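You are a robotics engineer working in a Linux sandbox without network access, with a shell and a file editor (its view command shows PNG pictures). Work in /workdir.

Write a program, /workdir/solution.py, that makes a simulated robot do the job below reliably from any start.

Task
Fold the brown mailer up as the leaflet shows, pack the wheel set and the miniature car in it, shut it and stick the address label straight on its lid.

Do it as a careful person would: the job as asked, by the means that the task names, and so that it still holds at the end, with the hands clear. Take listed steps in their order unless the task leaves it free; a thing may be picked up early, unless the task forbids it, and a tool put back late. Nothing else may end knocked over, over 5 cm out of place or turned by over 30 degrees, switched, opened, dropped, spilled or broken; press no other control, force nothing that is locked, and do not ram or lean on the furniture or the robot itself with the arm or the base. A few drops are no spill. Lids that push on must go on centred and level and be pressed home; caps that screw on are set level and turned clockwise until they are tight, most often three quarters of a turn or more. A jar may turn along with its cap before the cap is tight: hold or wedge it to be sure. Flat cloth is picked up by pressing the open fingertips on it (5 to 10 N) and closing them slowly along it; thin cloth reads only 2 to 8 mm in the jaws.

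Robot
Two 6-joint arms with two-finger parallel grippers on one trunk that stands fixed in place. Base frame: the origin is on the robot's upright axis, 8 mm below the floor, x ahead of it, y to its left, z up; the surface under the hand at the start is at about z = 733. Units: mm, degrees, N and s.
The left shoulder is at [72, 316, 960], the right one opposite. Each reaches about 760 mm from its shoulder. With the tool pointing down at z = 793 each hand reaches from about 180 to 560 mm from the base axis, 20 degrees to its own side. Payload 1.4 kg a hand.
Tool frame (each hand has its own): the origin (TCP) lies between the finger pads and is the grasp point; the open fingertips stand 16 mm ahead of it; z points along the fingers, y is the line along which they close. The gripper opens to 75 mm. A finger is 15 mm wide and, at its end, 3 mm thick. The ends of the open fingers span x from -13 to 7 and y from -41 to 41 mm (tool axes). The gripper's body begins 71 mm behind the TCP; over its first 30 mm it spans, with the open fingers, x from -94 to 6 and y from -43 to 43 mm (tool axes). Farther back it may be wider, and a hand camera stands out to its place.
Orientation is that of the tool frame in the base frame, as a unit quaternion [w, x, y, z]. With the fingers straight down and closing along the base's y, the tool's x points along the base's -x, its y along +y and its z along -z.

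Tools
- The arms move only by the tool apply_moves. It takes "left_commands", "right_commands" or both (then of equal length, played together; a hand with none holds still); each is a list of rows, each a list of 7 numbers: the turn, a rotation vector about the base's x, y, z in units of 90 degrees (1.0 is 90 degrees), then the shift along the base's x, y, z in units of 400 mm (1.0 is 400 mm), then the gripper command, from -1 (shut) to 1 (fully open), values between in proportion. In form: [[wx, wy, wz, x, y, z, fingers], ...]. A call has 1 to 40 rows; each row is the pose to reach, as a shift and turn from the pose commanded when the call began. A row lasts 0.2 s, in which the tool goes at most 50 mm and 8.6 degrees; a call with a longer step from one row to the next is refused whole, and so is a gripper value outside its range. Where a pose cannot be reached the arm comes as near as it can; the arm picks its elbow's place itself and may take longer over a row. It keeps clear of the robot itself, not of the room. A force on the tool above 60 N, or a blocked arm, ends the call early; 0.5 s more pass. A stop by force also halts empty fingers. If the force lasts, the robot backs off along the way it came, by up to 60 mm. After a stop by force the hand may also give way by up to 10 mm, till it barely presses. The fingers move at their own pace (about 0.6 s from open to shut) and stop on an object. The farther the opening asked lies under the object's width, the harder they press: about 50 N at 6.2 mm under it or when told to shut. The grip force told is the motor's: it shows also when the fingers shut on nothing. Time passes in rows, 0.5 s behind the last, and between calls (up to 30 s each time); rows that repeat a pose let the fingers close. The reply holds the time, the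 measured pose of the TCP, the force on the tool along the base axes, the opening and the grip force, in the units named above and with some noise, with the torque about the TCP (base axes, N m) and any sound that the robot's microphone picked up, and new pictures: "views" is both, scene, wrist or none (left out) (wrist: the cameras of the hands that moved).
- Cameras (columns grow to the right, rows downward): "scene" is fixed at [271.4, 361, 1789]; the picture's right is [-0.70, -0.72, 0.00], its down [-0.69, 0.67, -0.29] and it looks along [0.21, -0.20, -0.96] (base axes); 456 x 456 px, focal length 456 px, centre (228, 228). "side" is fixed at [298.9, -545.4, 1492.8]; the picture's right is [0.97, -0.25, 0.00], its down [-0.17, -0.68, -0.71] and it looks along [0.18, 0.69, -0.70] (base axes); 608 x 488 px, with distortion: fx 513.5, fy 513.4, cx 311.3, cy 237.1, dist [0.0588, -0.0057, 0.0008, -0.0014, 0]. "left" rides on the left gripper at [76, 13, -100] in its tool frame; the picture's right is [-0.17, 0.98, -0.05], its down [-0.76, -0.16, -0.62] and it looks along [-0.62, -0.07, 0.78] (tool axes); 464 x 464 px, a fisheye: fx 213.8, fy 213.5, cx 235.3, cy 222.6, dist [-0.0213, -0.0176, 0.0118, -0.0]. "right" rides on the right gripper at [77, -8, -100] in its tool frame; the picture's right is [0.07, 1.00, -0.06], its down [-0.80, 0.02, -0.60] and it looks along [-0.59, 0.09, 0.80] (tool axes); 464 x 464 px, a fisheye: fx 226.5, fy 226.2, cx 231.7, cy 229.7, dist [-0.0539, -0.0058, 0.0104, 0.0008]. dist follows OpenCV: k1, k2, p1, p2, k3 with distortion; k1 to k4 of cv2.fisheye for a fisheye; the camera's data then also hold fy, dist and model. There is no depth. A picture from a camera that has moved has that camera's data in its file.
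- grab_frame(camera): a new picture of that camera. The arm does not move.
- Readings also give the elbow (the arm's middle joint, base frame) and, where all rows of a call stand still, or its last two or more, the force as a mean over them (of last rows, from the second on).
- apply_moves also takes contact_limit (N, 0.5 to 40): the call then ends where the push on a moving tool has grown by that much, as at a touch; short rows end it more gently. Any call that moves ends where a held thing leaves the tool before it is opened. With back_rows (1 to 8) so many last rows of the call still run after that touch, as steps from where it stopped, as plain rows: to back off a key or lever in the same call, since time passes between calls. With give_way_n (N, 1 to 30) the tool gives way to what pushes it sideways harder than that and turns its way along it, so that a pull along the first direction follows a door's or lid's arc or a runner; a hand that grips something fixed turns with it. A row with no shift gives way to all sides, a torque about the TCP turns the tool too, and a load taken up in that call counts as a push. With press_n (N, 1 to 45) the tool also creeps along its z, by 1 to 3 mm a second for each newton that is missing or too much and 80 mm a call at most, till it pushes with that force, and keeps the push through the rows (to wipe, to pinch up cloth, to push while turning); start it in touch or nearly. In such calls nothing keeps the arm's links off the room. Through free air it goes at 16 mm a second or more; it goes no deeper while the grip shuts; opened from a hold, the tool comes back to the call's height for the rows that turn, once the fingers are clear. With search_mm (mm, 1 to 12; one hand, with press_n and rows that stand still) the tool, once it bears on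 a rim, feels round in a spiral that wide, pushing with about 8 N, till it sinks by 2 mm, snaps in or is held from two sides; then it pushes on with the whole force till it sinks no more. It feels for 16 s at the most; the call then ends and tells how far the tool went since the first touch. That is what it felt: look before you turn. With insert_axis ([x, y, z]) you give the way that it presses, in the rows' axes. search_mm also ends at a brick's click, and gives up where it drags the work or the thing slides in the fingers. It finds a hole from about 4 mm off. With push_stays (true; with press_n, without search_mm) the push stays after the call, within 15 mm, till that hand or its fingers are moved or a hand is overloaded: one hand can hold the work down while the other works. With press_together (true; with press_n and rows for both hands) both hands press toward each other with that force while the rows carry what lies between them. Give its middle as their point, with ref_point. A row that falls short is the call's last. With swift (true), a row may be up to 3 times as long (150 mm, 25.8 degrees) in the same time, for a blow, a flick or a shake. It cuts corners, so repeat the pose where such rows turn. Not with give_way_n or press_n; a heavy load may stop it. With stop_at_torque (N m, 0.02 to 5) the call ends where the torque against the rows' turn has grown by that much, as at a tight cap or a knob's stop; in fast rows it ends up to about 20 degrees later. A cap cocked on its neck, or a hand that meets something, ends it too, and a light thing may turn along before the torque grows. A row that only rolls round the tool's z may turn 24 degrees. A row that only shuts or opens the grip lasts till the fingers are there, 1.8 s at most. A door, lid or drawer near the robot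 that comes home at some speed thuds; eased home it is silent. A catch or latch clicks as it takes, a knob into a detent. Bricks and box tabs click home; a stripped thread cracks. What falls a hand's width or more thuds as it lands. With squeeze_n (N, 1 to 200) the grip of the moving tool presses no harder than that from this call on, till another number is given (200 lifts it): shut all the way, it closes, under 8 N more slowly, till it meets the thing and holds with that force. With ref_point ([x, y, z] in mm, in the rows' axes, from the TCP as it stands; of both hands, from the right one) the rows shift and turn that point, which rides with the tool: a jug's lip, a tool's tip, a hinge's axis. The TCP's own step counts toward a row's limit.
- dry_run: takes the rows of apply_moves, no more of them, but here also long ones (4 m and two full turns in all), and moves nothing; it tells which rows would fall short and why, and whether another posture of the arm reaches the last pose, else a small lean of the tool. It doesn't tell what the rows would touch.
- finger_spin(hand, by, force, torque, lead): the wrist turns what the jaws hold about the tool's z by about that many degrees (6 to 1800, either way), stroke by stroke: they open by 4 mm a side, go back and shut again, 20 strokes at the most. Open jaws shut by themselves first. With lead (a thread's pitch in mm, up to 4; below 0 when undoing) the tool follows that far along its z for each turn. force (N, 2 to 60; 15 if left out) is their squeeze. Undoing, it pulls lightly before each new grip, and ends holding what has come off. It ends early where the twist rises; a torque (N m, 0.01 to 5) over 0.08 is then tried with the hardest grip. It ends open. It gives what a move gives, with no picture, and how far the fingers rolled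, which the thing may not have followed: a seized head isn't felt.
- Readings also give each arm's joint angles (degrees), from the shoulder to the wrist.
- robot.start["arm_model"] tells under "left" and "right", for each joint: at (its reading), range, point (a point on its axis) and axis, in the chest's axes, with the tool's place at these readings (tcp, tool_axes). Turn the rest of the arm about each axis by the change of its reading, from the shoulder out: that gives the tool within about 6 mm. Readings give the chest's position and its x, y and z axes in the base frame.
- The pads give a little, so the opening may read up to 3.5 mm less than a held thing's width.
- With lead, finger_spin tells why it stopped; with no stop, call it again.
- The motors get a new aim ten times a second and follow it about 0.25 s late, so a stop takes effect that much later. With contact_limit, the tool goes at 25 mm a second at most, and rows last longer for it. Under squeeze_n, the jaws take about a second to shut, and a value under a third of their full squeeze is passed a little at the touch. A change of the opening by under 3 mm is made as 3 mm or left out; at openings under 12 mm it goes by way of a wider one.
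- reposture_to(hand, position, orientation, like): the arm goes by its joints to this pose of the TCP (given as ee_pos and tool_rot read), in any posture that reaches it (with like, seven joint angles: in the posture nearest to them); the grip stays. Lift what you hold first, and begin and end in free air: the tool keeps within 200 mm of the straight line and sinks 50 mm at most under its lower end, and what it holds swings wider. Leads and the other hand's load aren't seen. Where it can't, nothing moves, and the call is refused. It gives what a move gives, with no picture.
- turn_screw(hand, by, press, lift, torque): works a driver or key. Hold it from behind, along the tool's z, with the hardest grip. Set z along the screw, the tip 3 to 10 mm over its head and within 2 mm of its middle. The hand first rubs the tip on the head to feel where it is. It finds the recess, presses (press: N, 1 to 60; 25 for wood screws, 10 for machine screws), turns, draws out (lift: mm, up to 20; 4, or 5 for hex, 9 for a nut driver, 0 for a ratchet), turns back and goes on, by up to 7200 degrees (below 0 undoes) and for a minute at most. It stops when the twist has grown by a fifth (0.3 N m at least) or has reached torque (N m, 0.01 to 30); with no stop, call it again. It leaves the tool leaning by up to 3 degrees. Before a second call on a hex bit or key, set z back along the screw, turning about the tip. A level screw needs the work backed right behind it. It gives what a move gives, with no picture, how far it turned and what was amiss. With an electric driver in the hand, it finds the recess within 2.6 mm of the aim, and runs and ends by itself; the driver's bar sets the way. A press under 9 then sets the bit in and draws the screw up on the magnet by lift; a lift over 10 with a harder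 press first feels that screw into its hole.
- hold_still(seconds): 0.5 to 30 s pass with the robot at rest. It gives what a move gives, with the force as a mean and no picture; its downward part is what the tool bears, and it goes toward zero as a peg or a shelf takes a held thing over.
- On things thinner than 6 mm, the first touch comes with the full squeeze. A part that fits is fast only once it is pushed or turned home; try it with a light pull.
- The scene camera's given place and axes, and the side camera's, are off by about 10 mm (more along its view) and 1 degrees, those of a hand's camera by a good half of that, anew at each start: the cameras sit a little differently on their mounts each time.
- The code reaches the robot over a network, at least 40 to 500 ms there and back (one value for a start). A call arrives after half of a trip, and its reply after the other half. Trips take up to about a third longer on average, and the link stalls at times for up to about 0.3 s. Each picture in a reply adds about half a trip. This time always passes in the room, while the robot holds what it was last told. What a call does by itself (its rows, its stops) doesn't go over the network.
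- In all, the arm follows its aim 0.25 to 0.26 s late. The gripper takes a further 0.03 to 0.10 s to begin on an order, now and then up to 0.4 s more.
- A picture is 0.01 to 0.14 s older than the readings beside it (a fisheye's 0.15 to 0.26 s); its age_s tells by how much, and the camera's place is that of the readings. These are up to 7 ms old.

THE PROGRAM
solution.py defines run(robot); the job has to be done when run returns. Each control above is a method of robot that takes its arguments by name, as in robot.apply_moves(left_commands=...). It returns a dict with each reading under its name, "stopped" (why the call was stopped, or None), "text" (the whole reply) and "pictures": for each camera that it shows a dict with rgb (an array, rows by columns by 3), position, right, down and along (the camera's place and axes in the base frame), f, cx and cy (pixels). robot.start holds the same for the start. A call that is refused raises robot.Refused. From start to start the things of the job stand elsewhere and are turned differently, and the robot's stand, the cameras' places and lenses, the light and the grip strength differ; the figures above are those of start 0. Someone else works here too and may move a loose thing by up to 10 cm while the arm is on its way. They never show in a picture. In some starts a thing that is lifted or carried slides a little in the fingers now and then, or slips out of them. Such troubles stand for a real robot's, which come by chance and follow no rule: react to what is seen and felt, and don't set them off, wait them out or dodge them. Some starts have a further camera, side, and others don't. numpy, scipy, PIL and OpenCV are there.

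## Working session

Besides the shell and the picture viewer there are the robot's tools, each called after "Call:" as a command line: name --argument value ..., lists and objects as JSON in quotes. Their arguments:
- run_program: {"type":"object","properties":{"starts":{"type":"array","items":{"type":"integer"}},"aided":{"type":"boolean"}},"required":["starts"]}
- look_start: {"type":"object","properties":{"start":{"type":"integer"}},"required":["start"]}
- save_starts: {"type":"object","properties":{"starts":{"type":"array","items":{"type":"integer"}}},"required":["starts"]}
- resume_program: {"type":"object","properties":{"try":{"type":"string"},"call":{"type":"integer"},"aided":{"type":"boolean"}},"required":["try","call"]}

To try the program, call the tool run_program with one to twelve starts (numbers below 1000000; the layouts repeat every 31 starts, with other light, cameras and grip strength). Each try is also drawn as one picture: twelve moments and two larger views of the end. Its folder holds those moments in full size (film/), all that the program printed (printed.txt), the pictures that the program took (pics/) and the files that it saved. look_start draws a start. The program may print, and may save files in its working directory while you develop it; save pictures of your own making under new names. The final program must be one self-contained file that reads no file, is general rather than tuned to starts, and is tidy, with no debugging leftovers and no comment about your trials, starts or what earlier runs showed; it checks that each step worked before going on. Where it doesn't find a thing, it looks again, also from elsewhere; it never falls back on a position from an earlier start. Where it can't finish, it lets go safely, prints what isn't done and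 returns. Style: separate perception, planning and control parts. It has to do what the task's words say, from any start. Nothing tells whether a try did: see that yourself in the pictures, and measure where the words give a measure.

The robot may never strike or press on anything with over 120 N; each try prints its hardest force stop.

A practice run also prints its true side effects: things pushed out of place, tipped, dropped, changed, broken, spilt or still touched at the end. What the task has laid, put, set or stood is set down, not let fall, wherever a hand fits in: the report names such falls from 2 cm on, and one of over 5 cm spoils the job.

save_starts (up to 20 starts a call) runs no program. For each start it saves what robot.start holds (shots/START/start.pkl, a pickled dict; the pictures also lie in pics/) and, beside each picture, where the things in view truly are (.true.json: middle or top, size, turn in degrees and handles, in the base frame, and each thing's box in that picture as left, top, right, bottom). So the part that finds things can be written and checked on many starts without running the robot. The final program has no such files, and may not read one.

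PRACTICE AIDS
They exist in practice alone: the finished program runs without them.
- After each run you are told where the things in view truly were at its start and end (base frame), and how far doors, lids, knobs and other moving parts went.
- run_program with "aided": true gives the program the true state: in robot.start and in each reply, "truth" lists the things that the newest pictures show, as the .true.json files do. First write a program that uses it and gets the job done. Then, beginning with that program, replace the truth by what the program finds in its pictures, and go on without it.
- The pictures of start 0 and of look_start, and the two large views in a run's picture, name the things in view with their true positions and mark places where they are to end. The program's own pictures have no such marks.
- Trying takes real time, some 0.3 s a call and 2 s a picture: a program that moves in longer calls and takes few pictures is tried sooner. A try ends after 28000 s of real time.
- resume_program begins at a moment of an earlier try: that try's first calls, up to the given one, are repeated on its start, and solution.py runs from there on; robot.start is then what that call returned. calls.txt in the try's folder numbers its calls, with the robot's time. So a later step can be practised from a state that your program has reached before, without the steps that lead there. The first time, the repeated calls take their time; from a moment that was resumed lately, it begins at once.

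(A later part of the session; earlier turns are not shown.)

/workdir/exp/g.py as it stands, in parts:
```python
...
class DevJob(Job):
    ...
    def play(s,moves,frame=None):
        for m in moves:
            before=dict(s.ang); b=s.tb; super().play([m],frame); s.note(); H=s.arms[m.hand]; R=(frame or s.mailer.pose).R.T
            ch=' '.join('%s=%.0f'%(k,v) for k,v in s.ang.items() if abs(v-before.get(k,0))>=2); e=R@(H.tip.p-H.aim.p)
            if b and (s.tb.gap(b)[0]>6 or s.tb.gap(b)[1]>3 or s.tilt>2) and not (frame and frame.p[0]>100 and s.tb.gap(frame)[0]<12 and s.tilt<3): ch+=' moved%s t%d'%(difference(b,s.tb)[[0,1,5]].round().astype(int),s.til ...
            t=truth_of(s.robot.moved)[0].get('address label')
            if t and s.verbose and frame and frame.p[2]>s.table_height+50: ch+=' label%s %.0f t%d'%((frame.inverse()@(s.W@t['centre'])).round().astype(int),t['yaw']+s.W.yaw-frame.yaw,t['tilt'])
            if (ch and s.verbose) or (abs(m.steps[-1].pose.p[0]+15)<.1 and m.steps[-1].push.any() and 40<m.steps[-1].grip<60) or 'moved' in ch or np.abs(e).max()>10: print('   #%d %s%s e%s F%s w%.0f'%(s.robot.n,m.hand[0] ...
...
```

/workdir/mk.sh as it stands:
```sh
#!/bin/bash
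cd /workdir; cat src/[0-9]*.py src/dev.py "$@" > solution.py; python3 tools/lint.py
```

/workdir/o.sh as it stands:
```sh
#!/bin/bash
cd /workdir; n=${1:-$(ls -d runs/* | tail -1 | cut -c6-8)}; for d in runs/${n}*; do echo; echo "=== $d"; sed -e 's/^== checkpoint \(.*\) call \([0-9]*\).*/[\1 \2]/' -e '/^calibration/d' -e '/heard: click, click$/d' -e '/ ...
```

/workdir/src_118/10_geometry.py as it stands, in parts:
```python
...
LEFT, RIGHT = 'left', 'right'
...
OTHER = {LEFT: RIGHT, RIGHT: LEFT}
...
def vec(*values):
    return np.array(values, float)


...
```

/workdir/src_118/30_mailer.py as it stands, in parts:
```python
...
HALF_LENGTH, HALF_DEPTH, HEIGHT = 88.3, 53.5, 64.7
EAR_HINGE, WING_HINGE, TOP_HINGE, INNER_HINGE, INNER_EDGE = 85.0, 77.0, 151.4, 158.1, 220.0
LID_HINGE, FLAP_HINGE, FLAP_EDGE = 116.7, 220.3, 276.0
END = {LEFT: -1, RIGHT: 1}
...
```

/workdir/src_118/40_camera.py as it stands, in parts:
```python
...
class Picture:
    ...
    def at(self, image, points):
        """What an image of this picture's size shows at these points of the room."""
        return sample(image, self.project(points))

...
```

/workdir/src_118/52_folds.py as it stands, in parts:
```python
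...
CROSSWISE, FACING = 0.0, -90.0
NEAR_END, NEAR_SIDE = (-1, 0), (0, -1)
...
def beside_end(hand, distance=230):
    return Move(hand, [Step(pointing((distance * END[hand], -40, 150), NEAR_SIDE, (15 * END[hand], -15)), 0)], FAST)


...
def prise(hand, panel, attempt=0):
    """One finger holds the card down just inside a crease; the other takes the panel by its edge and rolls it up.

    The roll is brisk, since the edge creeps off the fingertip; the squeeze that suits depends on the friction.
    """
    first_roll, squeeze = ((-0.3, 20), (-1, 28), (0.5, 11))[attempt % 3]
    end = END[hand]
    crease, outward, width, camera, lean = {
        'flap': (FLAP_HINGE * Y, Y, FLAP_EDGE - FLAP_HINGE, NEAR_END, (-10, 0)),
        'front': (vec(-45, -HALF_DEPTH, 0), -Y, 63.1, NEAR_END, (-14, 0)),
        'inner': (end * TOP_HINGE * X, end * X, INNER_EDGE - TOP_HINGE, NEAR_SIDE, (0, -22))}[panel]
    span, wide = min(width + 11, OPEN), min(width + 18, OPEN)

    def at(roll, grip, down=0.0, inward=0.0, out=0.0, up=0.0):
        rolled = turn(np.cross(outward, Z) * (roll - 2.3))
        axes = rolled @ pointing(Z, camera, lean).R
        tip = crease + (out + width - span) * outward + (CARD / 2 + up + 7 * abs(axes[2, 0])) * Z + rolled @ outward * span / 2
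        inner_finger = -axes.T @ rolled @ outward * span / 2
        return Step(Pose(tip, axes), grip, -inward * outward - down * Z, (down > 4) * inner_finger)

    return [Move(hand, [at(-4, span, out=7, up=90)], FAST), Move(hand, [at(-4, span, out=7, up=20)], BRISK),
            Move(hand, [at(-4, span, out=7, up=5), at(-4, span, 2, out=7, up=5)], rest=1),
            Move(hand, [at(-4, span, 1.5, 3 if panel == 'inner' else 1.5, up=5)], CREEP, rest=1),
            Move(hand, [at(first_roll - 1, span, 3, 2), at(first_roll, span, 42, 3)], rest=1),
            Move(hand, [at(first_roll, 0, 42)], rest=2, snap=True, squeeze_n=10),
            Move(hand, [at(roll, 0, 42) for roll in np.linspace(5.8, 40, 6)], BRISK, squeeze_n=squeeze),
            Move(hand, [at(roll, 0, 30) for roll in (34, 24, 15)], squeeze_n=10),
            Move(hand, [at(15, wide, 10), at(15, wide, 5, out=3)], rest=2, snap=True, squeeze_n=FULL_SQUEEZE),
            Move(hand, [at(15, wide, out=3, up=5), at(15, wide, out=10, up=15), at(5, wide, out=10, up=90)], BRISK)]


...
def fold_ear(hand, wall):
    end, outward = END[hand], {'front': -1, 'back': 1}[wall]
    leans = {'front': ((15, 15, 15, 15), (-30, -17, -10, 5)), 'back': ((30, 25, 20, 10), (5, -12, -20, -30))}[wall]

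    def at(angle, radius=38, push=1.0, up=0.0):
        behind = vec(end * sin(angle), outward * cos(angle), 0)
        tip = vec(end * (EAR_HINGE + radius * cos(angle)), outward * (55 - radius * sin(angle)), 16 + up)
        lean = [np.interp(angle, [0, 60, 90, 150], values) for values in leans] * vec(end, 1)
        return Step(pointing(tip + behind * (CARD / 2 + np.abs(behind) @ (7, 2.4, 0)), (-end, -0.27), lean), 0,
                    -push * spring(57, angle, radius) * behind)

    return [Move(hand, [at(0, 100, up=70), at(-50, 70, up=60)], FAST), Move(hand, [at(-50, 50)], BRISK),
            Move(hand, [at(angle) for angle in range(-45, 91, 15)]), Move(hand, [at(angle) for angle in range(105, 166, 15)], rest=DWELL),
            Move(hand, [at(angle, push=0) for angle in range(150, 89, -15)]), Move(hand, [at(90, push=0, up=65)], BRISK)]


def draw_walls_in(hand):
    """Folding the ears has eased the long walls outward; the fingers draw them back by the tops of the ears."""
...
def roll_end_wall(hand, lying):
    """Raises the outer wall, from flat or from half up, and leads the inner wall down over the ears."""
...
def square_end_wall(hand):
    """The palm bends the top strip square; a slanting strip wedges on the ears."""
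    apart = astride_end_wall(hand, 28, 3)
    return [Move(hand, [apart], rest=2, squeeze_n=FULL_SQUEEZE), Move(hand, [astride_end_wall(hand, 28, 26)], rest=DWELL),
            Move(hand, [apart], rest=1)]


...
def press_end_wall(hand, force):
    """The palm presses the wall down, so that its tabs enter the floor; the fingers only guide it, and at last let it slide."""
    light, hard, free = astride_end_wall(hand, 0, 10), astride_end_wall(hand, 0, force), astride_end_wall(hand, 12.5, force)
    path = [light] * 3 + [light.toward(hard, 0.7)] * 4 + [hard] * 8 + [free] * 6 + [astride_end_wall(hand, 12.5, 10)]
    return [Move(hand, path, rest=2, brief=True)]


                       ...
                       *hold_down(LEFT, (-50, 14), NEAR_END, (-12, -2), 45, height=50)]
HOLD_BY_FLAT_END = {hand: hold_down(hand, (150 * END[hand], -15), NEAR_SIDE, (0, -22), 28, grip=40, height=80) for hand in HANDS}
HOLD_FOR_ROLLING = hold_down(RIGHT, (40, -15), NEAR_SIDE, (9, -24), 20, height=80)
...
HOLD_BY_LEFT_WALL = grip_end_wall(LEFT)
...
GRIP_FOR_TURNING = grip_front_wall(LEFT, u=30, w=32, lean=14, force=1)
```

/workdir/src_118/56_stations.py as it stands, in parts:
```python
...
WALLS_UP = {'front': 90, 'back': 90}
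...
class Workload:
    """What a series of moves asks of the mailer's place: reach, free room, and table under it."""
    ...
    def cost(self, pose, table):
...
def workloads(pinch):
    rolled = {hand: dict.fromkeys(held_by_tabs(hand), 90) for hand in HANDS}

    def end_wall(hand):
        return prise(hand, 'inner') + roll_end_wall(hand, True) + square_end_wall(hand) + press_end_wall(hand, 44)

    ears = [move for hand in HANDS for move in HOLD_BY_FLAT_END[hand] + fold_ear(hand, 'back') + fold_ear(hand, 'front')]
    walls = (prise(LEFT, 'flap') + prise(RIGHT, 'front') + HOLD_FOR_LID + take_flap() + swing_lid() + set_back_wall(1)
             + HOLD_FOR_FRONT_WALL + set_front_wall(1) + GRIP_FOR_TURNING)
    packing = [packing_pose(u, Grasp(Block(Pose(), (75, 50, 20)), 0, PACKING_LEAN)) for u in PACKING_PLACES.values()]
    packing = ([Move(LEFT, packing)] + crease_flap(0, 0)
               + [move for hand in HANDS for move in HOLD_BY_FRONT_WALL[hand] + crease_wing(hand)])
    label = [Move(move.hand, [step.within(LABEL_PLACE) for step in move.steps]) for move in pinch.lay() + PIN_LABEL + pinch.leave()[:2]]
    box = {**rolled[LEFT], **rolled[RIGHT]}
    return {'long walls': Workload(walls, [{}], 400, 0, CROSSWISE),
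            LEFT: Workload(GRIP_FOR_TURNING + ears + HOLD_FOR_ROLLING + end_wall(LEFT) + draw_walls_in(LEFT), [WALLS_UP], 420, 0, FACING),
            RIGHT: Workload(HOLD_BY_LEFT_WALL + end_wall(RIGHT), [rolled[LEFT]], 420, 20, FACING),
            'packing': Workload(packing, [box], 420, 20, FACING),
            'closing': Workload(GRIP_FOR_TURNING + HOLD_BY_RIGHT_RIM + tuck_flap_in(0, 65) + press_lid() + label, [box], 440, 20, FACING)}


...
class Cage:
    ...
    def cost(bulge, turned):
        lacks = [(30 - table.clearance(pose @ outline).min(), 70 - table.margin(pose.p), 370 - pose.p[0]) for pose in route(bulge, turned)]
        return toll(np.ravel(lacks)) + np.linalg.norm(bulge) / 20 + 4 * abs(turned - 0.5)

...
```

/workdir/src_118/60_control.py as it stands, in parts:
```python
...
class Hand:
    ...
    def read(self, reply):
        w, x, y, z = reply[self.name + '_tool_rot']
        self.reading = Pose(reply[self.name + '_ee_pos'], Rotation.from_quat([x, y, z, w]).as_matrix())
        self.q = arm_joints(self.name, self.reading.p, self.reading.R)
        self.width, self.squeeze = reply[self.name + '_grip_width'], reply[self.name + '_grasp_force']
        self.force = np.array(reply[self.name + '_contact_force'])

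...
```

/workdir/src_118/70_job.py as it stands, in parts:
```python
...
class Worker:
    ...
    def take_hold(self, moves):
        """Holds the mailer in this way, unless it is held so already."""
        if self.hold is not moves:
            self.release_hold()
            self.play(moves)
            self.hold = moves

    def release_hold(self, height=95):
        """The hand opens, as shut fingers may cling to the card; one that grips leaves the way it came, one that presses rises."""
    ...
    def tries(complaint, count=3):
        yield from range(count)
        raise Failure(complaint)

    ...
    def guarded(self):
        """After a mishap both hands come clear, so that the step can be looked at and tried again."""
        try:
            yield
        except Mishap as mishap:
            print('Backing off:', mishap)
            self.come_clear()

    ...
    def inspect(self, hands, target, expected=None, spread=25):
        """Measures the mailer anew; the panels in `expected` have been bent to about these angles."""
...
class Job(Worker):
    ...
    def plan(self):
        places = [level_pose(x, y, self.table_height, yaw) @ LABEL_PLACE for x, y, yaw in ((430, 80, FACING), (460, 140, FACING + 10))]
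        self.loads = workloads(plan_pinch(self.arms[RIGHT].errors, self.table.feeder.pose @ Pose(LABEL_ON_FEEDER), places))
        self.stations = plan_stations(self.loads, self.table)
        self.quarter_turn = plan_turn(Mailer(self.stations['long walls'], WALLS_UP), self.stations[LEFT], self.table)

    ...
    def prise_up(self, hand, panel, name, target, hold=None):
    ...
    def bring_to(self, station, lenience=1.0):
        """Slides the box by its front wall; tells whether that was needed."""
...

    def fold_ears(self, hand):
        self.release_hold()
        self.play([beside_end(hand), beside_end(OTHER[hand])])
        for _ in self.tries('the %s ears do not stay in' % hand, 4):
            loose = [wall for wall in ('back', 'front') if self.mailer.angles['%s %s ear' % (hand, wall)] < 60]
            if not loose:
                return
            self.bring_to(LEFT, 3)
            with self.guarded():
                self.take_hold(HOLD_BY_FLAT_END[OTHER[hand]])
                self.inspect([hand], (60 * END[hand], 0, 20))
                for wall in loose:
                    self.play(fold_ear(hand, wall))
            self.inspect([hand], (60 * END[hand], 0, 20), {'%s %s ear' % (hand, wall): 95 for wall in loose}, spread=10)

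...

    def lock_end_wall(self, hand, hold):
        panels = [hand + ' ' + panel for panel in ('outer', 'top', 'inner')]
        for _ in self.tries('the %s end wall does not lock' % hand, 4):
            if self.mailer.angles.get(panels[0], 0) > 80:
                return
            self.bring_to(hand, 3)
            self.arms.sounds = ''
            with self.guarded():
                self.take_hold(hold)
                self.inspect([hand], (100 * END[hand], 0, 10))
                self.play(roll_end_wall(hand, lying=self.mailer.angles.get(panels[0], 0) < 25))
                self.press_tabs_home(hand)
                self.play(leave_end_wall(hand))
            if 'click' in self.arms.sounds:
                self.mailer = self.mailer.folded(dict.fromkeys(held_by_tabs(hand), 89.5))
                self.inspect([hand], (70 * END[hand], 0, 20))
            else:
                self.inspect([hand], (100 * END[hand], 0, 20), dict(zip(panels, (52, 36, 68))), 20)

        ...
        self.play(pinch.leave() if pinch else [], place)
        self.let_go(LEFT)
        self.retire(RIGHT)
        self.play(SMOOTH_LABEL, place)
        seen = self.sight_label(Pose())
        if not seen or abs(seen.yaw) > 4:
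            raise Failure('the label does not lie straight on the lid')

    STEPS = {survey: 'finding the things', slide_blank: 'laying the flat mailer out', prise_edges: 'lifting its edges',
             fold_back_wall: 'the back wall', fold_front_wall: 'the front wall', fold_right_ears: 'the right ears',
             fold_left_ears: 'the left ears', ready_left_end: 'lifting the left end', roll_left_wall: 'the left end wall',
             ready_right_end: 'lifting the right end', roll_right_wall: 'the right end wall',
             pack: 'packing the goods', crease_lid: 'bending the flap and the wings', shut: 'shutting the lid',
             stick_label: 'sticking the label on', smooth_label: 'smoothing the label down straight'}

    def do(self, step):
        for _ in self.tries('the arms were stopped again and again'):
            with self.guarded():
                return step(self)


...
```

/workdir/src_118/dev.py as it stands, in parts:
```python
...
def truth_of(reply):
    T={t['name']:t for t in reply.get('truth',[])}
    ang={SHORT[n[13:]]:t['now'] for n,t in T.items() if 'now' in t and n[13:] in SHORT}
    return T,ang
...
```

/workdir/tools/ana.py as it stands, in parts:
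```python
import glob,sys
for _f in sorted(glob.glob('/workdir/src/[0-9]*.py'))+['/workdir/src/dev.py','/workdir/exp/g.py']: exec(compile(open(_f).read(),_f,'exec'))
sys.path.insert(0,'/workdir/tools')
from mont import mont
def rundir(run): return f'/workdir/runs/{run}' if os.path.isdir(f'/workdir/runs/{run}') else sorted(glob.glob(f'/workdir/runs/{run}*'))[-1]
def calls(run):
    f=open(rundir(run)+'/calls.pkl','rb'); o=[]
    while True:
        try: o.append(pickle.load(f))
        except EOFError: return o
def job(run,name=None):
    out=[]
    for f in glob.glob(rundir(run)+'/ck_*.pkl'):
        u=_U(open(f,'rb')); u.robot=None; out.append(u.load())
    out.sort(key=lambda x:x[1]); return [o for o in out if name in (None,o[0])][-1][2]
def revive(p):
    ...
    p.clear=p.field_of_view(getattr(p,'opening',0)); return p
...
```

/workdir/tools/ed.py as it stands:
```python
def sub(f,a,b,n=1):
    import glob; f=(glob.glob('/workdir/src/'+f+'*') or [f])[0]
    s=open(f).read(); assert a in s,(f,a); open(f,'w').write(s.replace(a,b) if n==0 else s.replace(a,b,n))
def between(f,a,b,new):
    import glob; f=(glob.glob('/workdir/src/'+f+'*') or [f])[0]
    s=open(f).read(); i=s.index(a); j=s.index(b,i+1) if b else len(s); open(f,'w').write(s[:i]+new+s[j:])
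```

```bash
cd /workdir && cat > /tmp/e.py <<'E'
exec(open('/workdir/tools/ed.py').read())
sub('52_','(150 * END[hand], -15), NEAR_SIDE, (0, -22), 28, grip=40, height=80)','(131 * END[hand], -12), NEAR_SIDE, (0, -22), 30, grip=26, height=80)')
sub('52_','at(0, 100, up=70), at(-50, 70, up=60)','at(0, 100, up=85), at(-50, 70, up=70)')
between('56_','    def end_wall(hand):','    walls = (','''    def ears(hand):
        return GRIP_FOR_TURNING + HOLD_BY_FLAT_END[OTHER[hand]] + prise(hand, 'inner') + fold_ear(hand, 'back') + fold_ear(hand, 'front')

    def end_wall(hand):
        return roll_end_wall(hand, True) + square_end_wall(hand) + press_end_wall(hand, 44)

''')
sub('56_','''            LEFT: Workload(GRIP_FOR_TURNING + ears + HOLD_FOR_ROLLING + end_wall(LEFT) + draw_walls_in(LEFT),''','''            'right ears': Workload(ears(RIGHT), [WALLS_UP], 420, 20, FACING),
            LEFT: Workload(ears(LEFT) + draw_walls_in(LEFT) + HOLD_FOR_ROLLING + end_wall(LEFT),''')
sub('70_',"WALLS_UP), self.stations[LEFT], self.table)","WALLS_UP), self.stations['right ears'], self.table)")
between('70_','    def fold_ears(self, hand):','    def lock_end_wall(','''    def fold_ears(self, hand, station):
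        """The edge of the end wall is lifted first, while the ears still leave room for that."""
        hold, target = HOLD_BY_FLAT_END[OTHER[hand]], (60 * END[hand], 0, 20)
        self.release_hold()
        self.bring_to(station)
        self.play([beside_end(hand)])
        self.prise_up(hand, 'inner', hand + ' inner', (100 * END[hand], 0, 10), hold)
        for _ in self.tries('the %s ears do not stay in' % hand, 4):
            loose = [wall for wall in ('back', 'front') if self.mailer.angles['%s %s ear' % (hand, wall)] < 60]
            if not loose:
                return
            self.bring_to(station, 3)
            with self.guarded():
                self.take_hold(hold)
                for wall in loose:
                    self.play(fold_ear(hand, wall))
            self.inspect([hand], target, {'%s %s ear' % (hand, wall): 95 for wall in loose}, spread=10)

    def fold_right_ears(self):
        self.fold_ears(RIGHT, 'right ears')

    def fold_left_ears(self):
        self.fold_ears(LEFT, LEFT)
        self.take_hold(HOLD_BY_FLAT_END[RIGHT])
        self.play(draw_walls_in(LEFT) + [beside_end(LEFT)])

    def roll_left_wall(self):
        self.lock_end_wall(LEFT, HOLD_FOR_ROLLING)

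    def roll_right_wall(self):
        self.release_hold()
        self.bring_to(RIGHT)
        self.play([beside_end(RIGHT)])
        self.lock_end_wall(RIGHT, HOLD_BY_LEFT_WALL)

''')
between('70_',"    STEPS = {","    def do(self","""    STEPS = {survey: 'finding the things', slide_blank: 'laying the flat mailer out', prise_edges: 'lifting its edges',
             fold_back_wall: 'the back wall', fold_front_wall: 'the front wall', fold_right_ears: 'the right ears',
             fold_left_ears: 'the left ears', roll_left_wall: 'the left end wall', roll_right_wall: 'the right end wall',
             pack: 'packing the goods', crease_lid: 'bending the flap and the wings', shut: 'shutting the lid',
             stick_label: 'sticking the label on', smooth_label: 'smoothing the label down straight'}

""")
sub('70_','''            self.bring_to(hand, 3)
            self.arms.sounds = \'\'
            with self.guarded():
                self.take_hold(hold)
                self.inspect([hand], (100 * END[hand], 0, 10))
                self.play(roll_end_wall(hand, lying=self.mailer.angles.get(panels[0], 0) < 25))
''','''            self.bring_to(hand, 3)
            self.arms.sounds, lying = \'\', self.mailer.angles.get(panels[0], 0) < 25
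            with self.guarded():
                self.take_hold(hold)
                self.inspect([hand], (100 * END[hand], 0, 10), {panels[2]: 16} if lying else None, spread=16)
                if lying:
                    self.prise_up(hand, 'inner', panels[2], (100 * END[hand], 0, 10), hold)
                self.play(roll_end_wall(hand, lying))
''')
E
python3 /tmp/e.py; cat > exp/x.py <<'E'
LAST='roll_right_wall'
VERBOSE='fold_right_ears fold_left_ears roll_left_wall roll_right_wall'.split()
_fre=DevJob.fold_right_ears
def _f(s):
    if 'right ears' not in s.stations: s.plan()
    _fre(s)
DevJob.fold_right_ears=_f
E
./mk.sh exp/g.py exp/x.py; cat > /tmp/a.py <<'E'
exec(open('/workdir/tools/ana.py').read())
for run in sorted(glob.glob('/workdir/runs/11[68]_*')):
    run=run.split('/')[-1]; J=job(run,'survey'); J.plan(); t=J.table
    print(run,*['%d,%d,%.0f:%.0f'%(*p.p[:2],p.yaw,J.loads[n].cost(p,t)) for n,p in J.stations.items()])
E
python3 /tmp/a.py
```

```text
116_start110 430,40,10:3 450,0,-90:0 450,0,-90:0 450,0,-90:0 450,0,-90:0 410,100,-90:4
116_start112 420,40,10:1 430,0,-90:0 430,0,-90:0 470,20,-90:1 470,20,-90:1 400,100,-90:3
116_start113 410,40,10:1 450,20,-90:0 450,20,-90:0 450,20,-90:0 450,20,-90:1 400,100,-90:3
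116_start115 420,40,10:2 450,60,-90:0 450,60,-90:2 440,120,-90:2 460,0,-90:0 400,100,-90:3
116_start116 420,40,10:1 430,60,-90:1 430,60,-90:2 400,140,-90:2 450,20,-90:3 410,100,-90:3
116_start117 410,40,10:2 420,20,-90:1 450,20,-90:0 450,20,-90:1 450,20,-90:1 430,160,-80:9
116_start118 420,20,0:1 450,0,-90:0 450,0,-90:0 450,0,-90:0 450,0,-90:0 410,100,-90:2
118_start125 390,120,10:17 410,-120,-90:6 410,-80,-90:8 410,40,-90:0 380,-60,-100:3 400,120,-90:3
118_start127 420,40,10:1 440,0,-90:1 440,0,-90:0 440,0,-90:0 440,0,-90:0 410,100,-90:3
118_start131 430,40,10:1 440,0,-90:0 440,0,-90:0 440,0,-90:0 440,0,-90:0 410,100,-90:2
118_start137 440,80,0:15 440,120,-90:6 440,0,-90:0 440,0,-90:1 420,100,-80:6 420,120,-90:5
118_start139 400,80,10:6 440,140,-90:10 410,80,-100:4 410,80,-100:1 420,100,-80:6 410,100,-90:3
118_start142 430,40,10:2 450,80,-90:1 450,80,-90:2 450,80,-90:1 420,-60,-100:4 410,100,-90:3
118_start146 420,40,10:1 450,60,-90:0 450,60,-90:2 440,120,-90:2 460,0,-90:0 400,100,-90:3
118_start150 430,60,10:1 490,-100,-100:4 440,0,-90:0 440,0,-90:0 440,0,-90:2 410,100,-90:3
```

Call:
resume_program --try "118_start139" --call 203 --aided true

```text
start 139: the program ran to its end; ended at 904 s after 144 calls; force stops 0; side effects: swap box left side is still touched; swap box left inner is still touched; picture: runs/119_start139/film.png
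truly, at the start (base frame, mm): brown mailer middle [425.0, 127.0, 728.0], turned -52.0 degrees; wheel set middle [589.0, 448.0, 735.0], turned -33.0 degrees; brown mailer inside top [428.0, 130.0, 730.0], turned -52.0 degrees; miniature car middle [354.0, 407.0, 737.0], turned 24.0 degrees; address label middle [516.0, -210.0, 802.0], turned -79.0 degrees; brown mailer left inner wall middle [307.0, 275.0, 728.0], turned to 0.0 degrees (shut 90.0, open 0.0); brown mailer left wall top middle [329.0, 249.0, 728.0], turned to 0.0 degrees (shut 90.0, open 0.0); brown mailer left outer wall middle [350.0, 221.0, 728.0], turned to -0.0 degrees (shut 90.0, open 0.0); brown mailer left front ear middle [292.0, 160.0, 728.0], turned to -0.0 degrees (shut 90.0, open 0.0); brown mailer left back ear middle [423.0, 264.0, 728.0], turned to 0.0 degrees (shut 90.0, open 0.0); brown mailer front wall middle [358.0, 75.0, 728.0], turned to 0.0 degrees (shut 90.0, open 0.0); brown mailer right front ear middle [426.0, -10.0, 728.0], turned to -0.0 degrees (shut 90.0, open 0.0); brown mailer left lid wing middle [495.0, 310.0, 728.0], turned to 0.0 degrees (shut 90.0, open 0.0); brown mailer back wall middle [492.0, 180.0, 728.0], turned to -0.0 degrees (shut 90.0, open 0.0); brown mailer right outer wall middle [499.0, 33.0, 728.0], turned to -0.0 degrees (shut 90.0, open 0.0); brown mailer lid middle [557.0, 232.0, 728.0], turned to -0.0 degrees (shut 90.0, open 0.0)
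truly, at the end (base frame, mm): brown mailer middle [421.0, 41.0, 728.0], turned -100.0 degrees; wheel set middle [589.0, 448.0, 735.0], turned -33.0 degrees; brown mailer inside top [425.0, 40.0, 730.0], turned -100.0 degrees; miniature car middle [346.0, 520.0, 737.0], turned 38.0 degrees; address label middle [516.0, -210.0, 802.0], turned -79.0 degrees; brown mailer left inner wall middle [436.0, 121.0, 760.0], turned to 89.3 degrees (shut 90.0, open 0.0); brown mailer left outer wall middle [437.0, 128.0, 760.0], turned to 89.9 degrees (shut 90.0, open 0.0); brown mailer left wall top middle [436.0, 124.0, 791.0], turned to 91.1 degrees (shut 90.0, open 0.0); brown mailer left front ear middle [407.0, 130.0, 758.0], turned to 89.5 degrees (shut 90.0, open 0.0); brown mailer left back ear middle [466.0, 119.0, 758.0], turned to 89.5 degrees (shut 90.0, open 0.0); brown mailer front wall middle [369.0, 50.0, 759.0], turned to 90.7 degrees (shut 90.0, open 0.0); brown mailer left lid wing middle [494.0, 129.0, 843.0], turned to 0.2 degrees (shut 90.0, open 0.0); brown mailer back wall middle [474.0, 31.0, 760.0], turned to 89.3 degrees (shut 90.0, open 0.0); brown mailer lid middle [475.0, 31.0, 843.0], turned to -0.5 degrees (shut 90.0, open 0.0); brown mailer right lid wing middle [457.0, -68.0, 843.0], turned to 0.1 degrees (shut 90.0, open 0.0); brown mailer right inner wall middle [406.0, -39.0, 760.0], turned to 88.5 degrees (shut 90.0, open 0.0)
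truly, parts that move: brown mailer left inner wall turns from 90 (shut) to 0 (open) degrees: 0 at the start, 0 to 131.1 on the way, 89.3 at the end; brown mailer left wall top turns from 90 (shut) to 0 (open) degrees: 0 at the start, 0 to 92.1 on the way, 91.1 at the end; brown mailer left outer wall turns from 90 (shut) to 0 (open) degrees: -0 at the start, -0.2 to 90.7 on the way, 89.9 at the end; brown mailer left front ear turns from 90 (shut) to 0 (open) degrees: -0 at the start, -72.3 to 172 on the way, 89.5 at the end; brown mailer left back ear turns from 90 (shut) to 0 (open) degrees: 0 at the start, -51.8 to 167.1 on the way, 89.5 at the end; brown mailer front wall turns from 90 (shut) to 0 (open) degrees: 0 at the start, 0 to 159.3 on the way, 90.7 at the end; brown mailer right front ear turns from 90 (shut) to 0 (open) degrees: -0 at the start, -72.3 to 171.9 on the way, 89.5 at the end; brown mailer left lid wing turns from 90 (shut) to 0 (open) degrees: 0 at the start, 0 to 0.4 on the way, 0.2 at the end
```

```bash
cd /workdir && ./o.sh
```

```text
=== runs/119_start139
resumed fold_front_wall 118_start139 0.30
 #226 r[175 0 27] e[8 -4 -7] F[-1 0 -32] w56 rI=42
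 #227 r[182 0 12] e[9 -4 -4] F[2 -1 -31] w56 rI=19
 #228 r[185 0 12] e[13 -3 3] F[-1 0 -8] w74 rI=9
 #229 r[192 0 96] e[2 -1 -3] F[3 -4 0] w75 rI=14
 #234 r[94 17 16] e[2 0 -2] F[2 -3 2] w0 rbe=88
 #235 r[50 40 16] e[0 9 9] F[-1 2 -1] w0 rbe=166
 #236 r[94 17 16] e[1 0 -1] F[2 -3 1] w0 rbe=97
 #240 r[94 -17 16] e[2 -6 -1] F[-3 4 -2] w0 rfe=86
 #241 r[50 -40 16] e[1 -5 -2] F[0 -1 -1] w0 F=80 rfe=172
 #242 r[94 -17 16] e[2 -1 -1] F[0 1 0] w0 rfe=101
[right_ears 245]
 #251 l[-30 -54 32] e[0 -2 0] F[0 1 0] w2 F=92
 #260 r[131 -12 4] e[1 -4 -4] F[0 0 -30] w26 rT=1
 #268 l[-175 0 27] e[-1 -3 -4] F[-2 0 -42] w63 lI=46
 #269 l[-182 0 12] e[-4 -5 -3] F[-1 -2 -29] w63 lI=18
 #276 l[-94 17 16] e[0 0 -1] F[1 -2 1] w0 lbe=89
 #277 l[-50 40 16] e[3 9 9] F[0 2 -1] w0 lbe=167 B=72
 #278 l[-94 17 16] e[0 0 1] F[-1 -1 0] w0 lbe=95
 #282 l[-94 -17 16] e[-1 -5 -2] F[1 2 -1] w0 lfe=88
 #283 l[-50 -40 16] e[-1 -5 -2] F[1 -2 1] w0 lfe=172 F=79
 #284 l[-94 -17 16] e[0 -2 -1] F[-1 -1 0] w0 lfe=101
 #290 l[-64 0 59] e[-1 1 1] F[0 1 -9] w33 F=86 B=79
 #291 l[-64 0 53] e[1 1 1] F[-1 1 -10] w18 lfe=106 lbe=98 F=90 B=85
 #292 l[-64 0 98] e[1 -1 1] F[1 -1 1] w19 lfe=101
[left_ears 293]
 #303 l[-76 30 20] e[0 1 3] F[1 -1 -2] w28 lI=131 lT=26 lO=90 lfe=90 lbe=90
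 #304 l[-85 30 20] e[4 1 2] F[0 0 -2] w18 lI=129 lT=38
 #305 l[-85 30 22] e[3 1 0] F[1 1 0] w13 lI=126 lT=47
 #306 l[-85 30 24] e[0 1 -2] F[0 -1 1] w9 lI=122 lT=56
 #307 l[-84 30 20] e[0 1 -2] F[0 -1 -9] w12 lI=89 lT=91 B=88
[left_wall 313]
 #319 l[-30 -54 32] e[1 1 1] F[0 1 0] w2 F=91
 #334 r[76 30 20] e[0 1 -1] F[-1 1 -2] w28 rfe=89 rO=89 rbe=90 rT=98 rI=61
 #335 r[85 30 20] e[-6 2 -1] F[-1 1 -3] w23 rT=90 rI=74
 #336 r[85 30 22] e[-5 1 -1] F[0 0 1] w21 rT=85 rI=82
 #337 r[85 30 24] e[-3 1 -1] F[1 1 0] w17 rT=76 rI=95
 #338 r[85 30 26] e[0 1 -3] F[1 0 2] w10 rT=69 rI=109
 #341 r[84 30 20] e[0 -1 -4] F[1 0 -8] w12 rT=90 rI=89
[right_wall 347]
```

```bash
cd /workdir && cat > /tmp/a.py <<'E'
exec(open('/workdir/tools/ana.py').read())
for run in sorted(glob.glob('/workdir/runs/11[34689]_*')):
    run=run.split('/')[-1]; C=calls(run); ang={}; out={'l':[],'r':[]}; done={}; pre={}
    for n,(name,kw,r) in enumerate(C):
        if 'truth' not in r: continue
        before=dict(ang); ang.update(truth_of(r)[1])
        for s,h in (('l','left'),('r','right')):
            if s in done or h+'_commands' not in kw: continue
            if ang.get(s+'O',0)<5: pre[s]='I%.0f/%.0f T%.0f'%(max(ang.get(s+'I',0),pre.get(s+'m',0)),ang.get(s+'I',0),ang.get(s+'T',0)); pre[s+'m']=max(ang.get(s+'I',0),pre.get(s+'m',0))
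            if ang.get(s+'O',0)>60: out[s].append('%.0f'%ang.get(s+'T',0))
            if 'click' in r['text'] and out[s]: done[s]=1
    print(run[:3],run[9:],*['| %s %s: %s'%(s,pre.get(s),' '.join(out[s])) for s in 'lr'])
E
python3 /tmp/a.py
```

```text
113 64 | l I44/18 T1: 46 95 87 77 72 90 | r I42/18 T0: 45 98 90 84 73 74 90
113 70 | l I43/18 T-0: 47 92 90 79 69 69 71 90 | r I40/17 T0: 51 98 94 91 88 84 80 76 75 74 71 71 89
113 72 | l I43/19 T0: 49 96 90 83 69 69 70 90 | r I37/12 T-1: 53 98 95 92 87 84 81 77 75 72 71 70 95
113 76 | l I46/19 T0: 24 23 29 36 49 57 90 | r I46/18 T1: 45 98 91 84 78 70 80
113 80 | l I48/19 T1: 25 33 41 48 56 73 66 91 91 82 69 69 70 90 | r I47/18 T1: 25 24 30 38 51 56 70 60 92 84 72 73 90
113 88 | l I47/18 T0: 40 46 57 90 | r I42/17 T0: 48 98 89 70 70 90
114 102 | l I47/18 T1: 30 28 59 90 | r I44/17 T0: 35 39 59 90
114 104 | l I44/17 T0: 42 85 83 78 75 72 70 69 91 | r I47/18 T0: 20 15 18 25 32 46 54 70 62 88 85 76 70 70 89
114 105 | l I42/13 T-1: 46 98 95 92 86 82 78 74 73 72 70 71 93 | r I43/17 T0: 46 87 81 77 72 70 77 78 80 90
114 108 | l I47/18 T1: 48 96 88 71 70 91 | r I44/17 T0: 41 66 69 90
114 94 | l I44/17 T1: 52 92 85 80 70 69 70 90 | r I45/18 T0: 23 20 29 36 50 56 90
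114 96 | l I45/17 T0: 23 21 31 38 51 57 90 | r I46/18 T0: 27 24 32 43 53 90
114 98 | l I41/13 T-1: 46 98 94 92 86 82 79 74 73 72 71 69 90 | r I40/12 T-1: 50 98 93 89 85 82 79 76 74 73 72 73 89
114 99 | l I48/18 T1: 46 69 69 69 68 69 90 | r I37/12 T0: 57 98 89 69 95
116 110 | l I47/18 T1: 26 25 29 38 51 58 91 | r I45/17 T0: 47 98 87 79 70 74 80
116 112 | l I46/19 T0: 24 22 29 36 49 56 69 56 71 73 70 69 69 90 | r I48/19 T0: 23 22 28 35 49 56 90
116 113 | l I48/18 T1: 17 22 52 58 55 59 70 58 92 91 69 70 70 69 92 | r I47/17 T0: 32 36 57 69 60 91 86 70 70 69 69 90
116 115 | l I43/18 T0: 31 29 58 57 60 90 | r I38/16 T1: 55 98 84 70 90
116 116 | l I44/13 T-1: 32 34 46 55 70 59 91 85 70 69 70 75 90 | r I40/16 T1: 49 98 93 85 70 90
116 117 | l I46/18 T0: 22 23 34 42 50 56 90 | r I48/19 T0: 19 22 26 33 48 55 91
116 118 | l I47/18 T1: 39 78 78 74 70 69 69 90 | r I49/19 T1: 21 21 28 34 47 56 90
118 125 | l I39/17 T0: 60 97 88 69 71 90 | r I44/17 T0: 40 98 90 70 73 80
118 127 | l I37/12 T-1: 51 93 86 75 70 91 | r I41/12 T-1: 50 98 95 90 83 70 69 71 93
118 131 | l I43/17 T1: 52 97 93 89 82 73 70 69 70 94 | r I41/18 T1: 43 89 83 77 72 70 71 72 94
118 137 | l I41/13 T-1: 58 98 95 76 70 91 | r I40/12 T-1: 54 98 89 72 71 90
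118 139 | l I41/13 T-1: 48 54 53 52 52 53 54 50 56 63 60 78 73 68 89 | r I43/14 T-2: 47 98 90 87 72 73 91
118 142 | l I42/13 T-1: 51 94 90 89 86 74 70 69 70 90 | r I41/13 T-1: 48 98 95 89 86 82 78 75 73 71 79 80
118 146 | l I43/18 T-0: 38 68 69 68 69 90 | r I42/16 T0: 49 98 93 83 70 72 90
118 150 | l I42/18 T0: 35 43 48 56 54 57 58 69 66 91 84 73 69 90 | r I43/17 T0: 44 88 82 74 77 80 80
119 139 | l I46/18 T0: 30 26 38 47 56 91 | r I42/14 T1: 51 98 90 85 76 69 69 70 90
```

```bash
cd /workdir && cat > /tmp/e.py <<'E'
exec(open('/workdir/tools/ed.py').read())
sub('52_','''    crease, outward, width, camera, lean = {
        'flap': (FLAP_HINGE * Y, Y, FLAP_EDGE - FLAP_HINGE, NEAR_END, (-10, 0)),
        'front': (vec(-45, -HALF_DEPTH, 0), -Y, 63.1, NEAR_END, (-14, 0)),
        'inner': (end * TOP_HINGE * X, end * X, INNER_EDGE - TOP_HINGE, NEAR_SIDE, (0, -22))}[panel]''','''    crease, outward, width, camera, lean, last_roll = {
        'flap': (FLAP_HINGE * Y, Y, FLAP_EDGE - FLAP_HINGE, NEAR_END, (-10, 0), 40),
        'front': (vec(-45, -HALF_DEPTH, 0), -Y, 63.1, NEAR_END, (-14, 0), 40),
        'inner': (end * TOP_HINGE * X, end * X, INNER_EDGE - TOP_HINGE, NEAR_SIDE, (0, -22), 37.5)}[panel]''')
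sub('52_','np.linspace(5.8, 40, 6)','np.linspace(5.8, last_roll, 6)')
E
python3 /tmp/e.py; ./mk.sh exp/g.py
```

```text
(no output)
```

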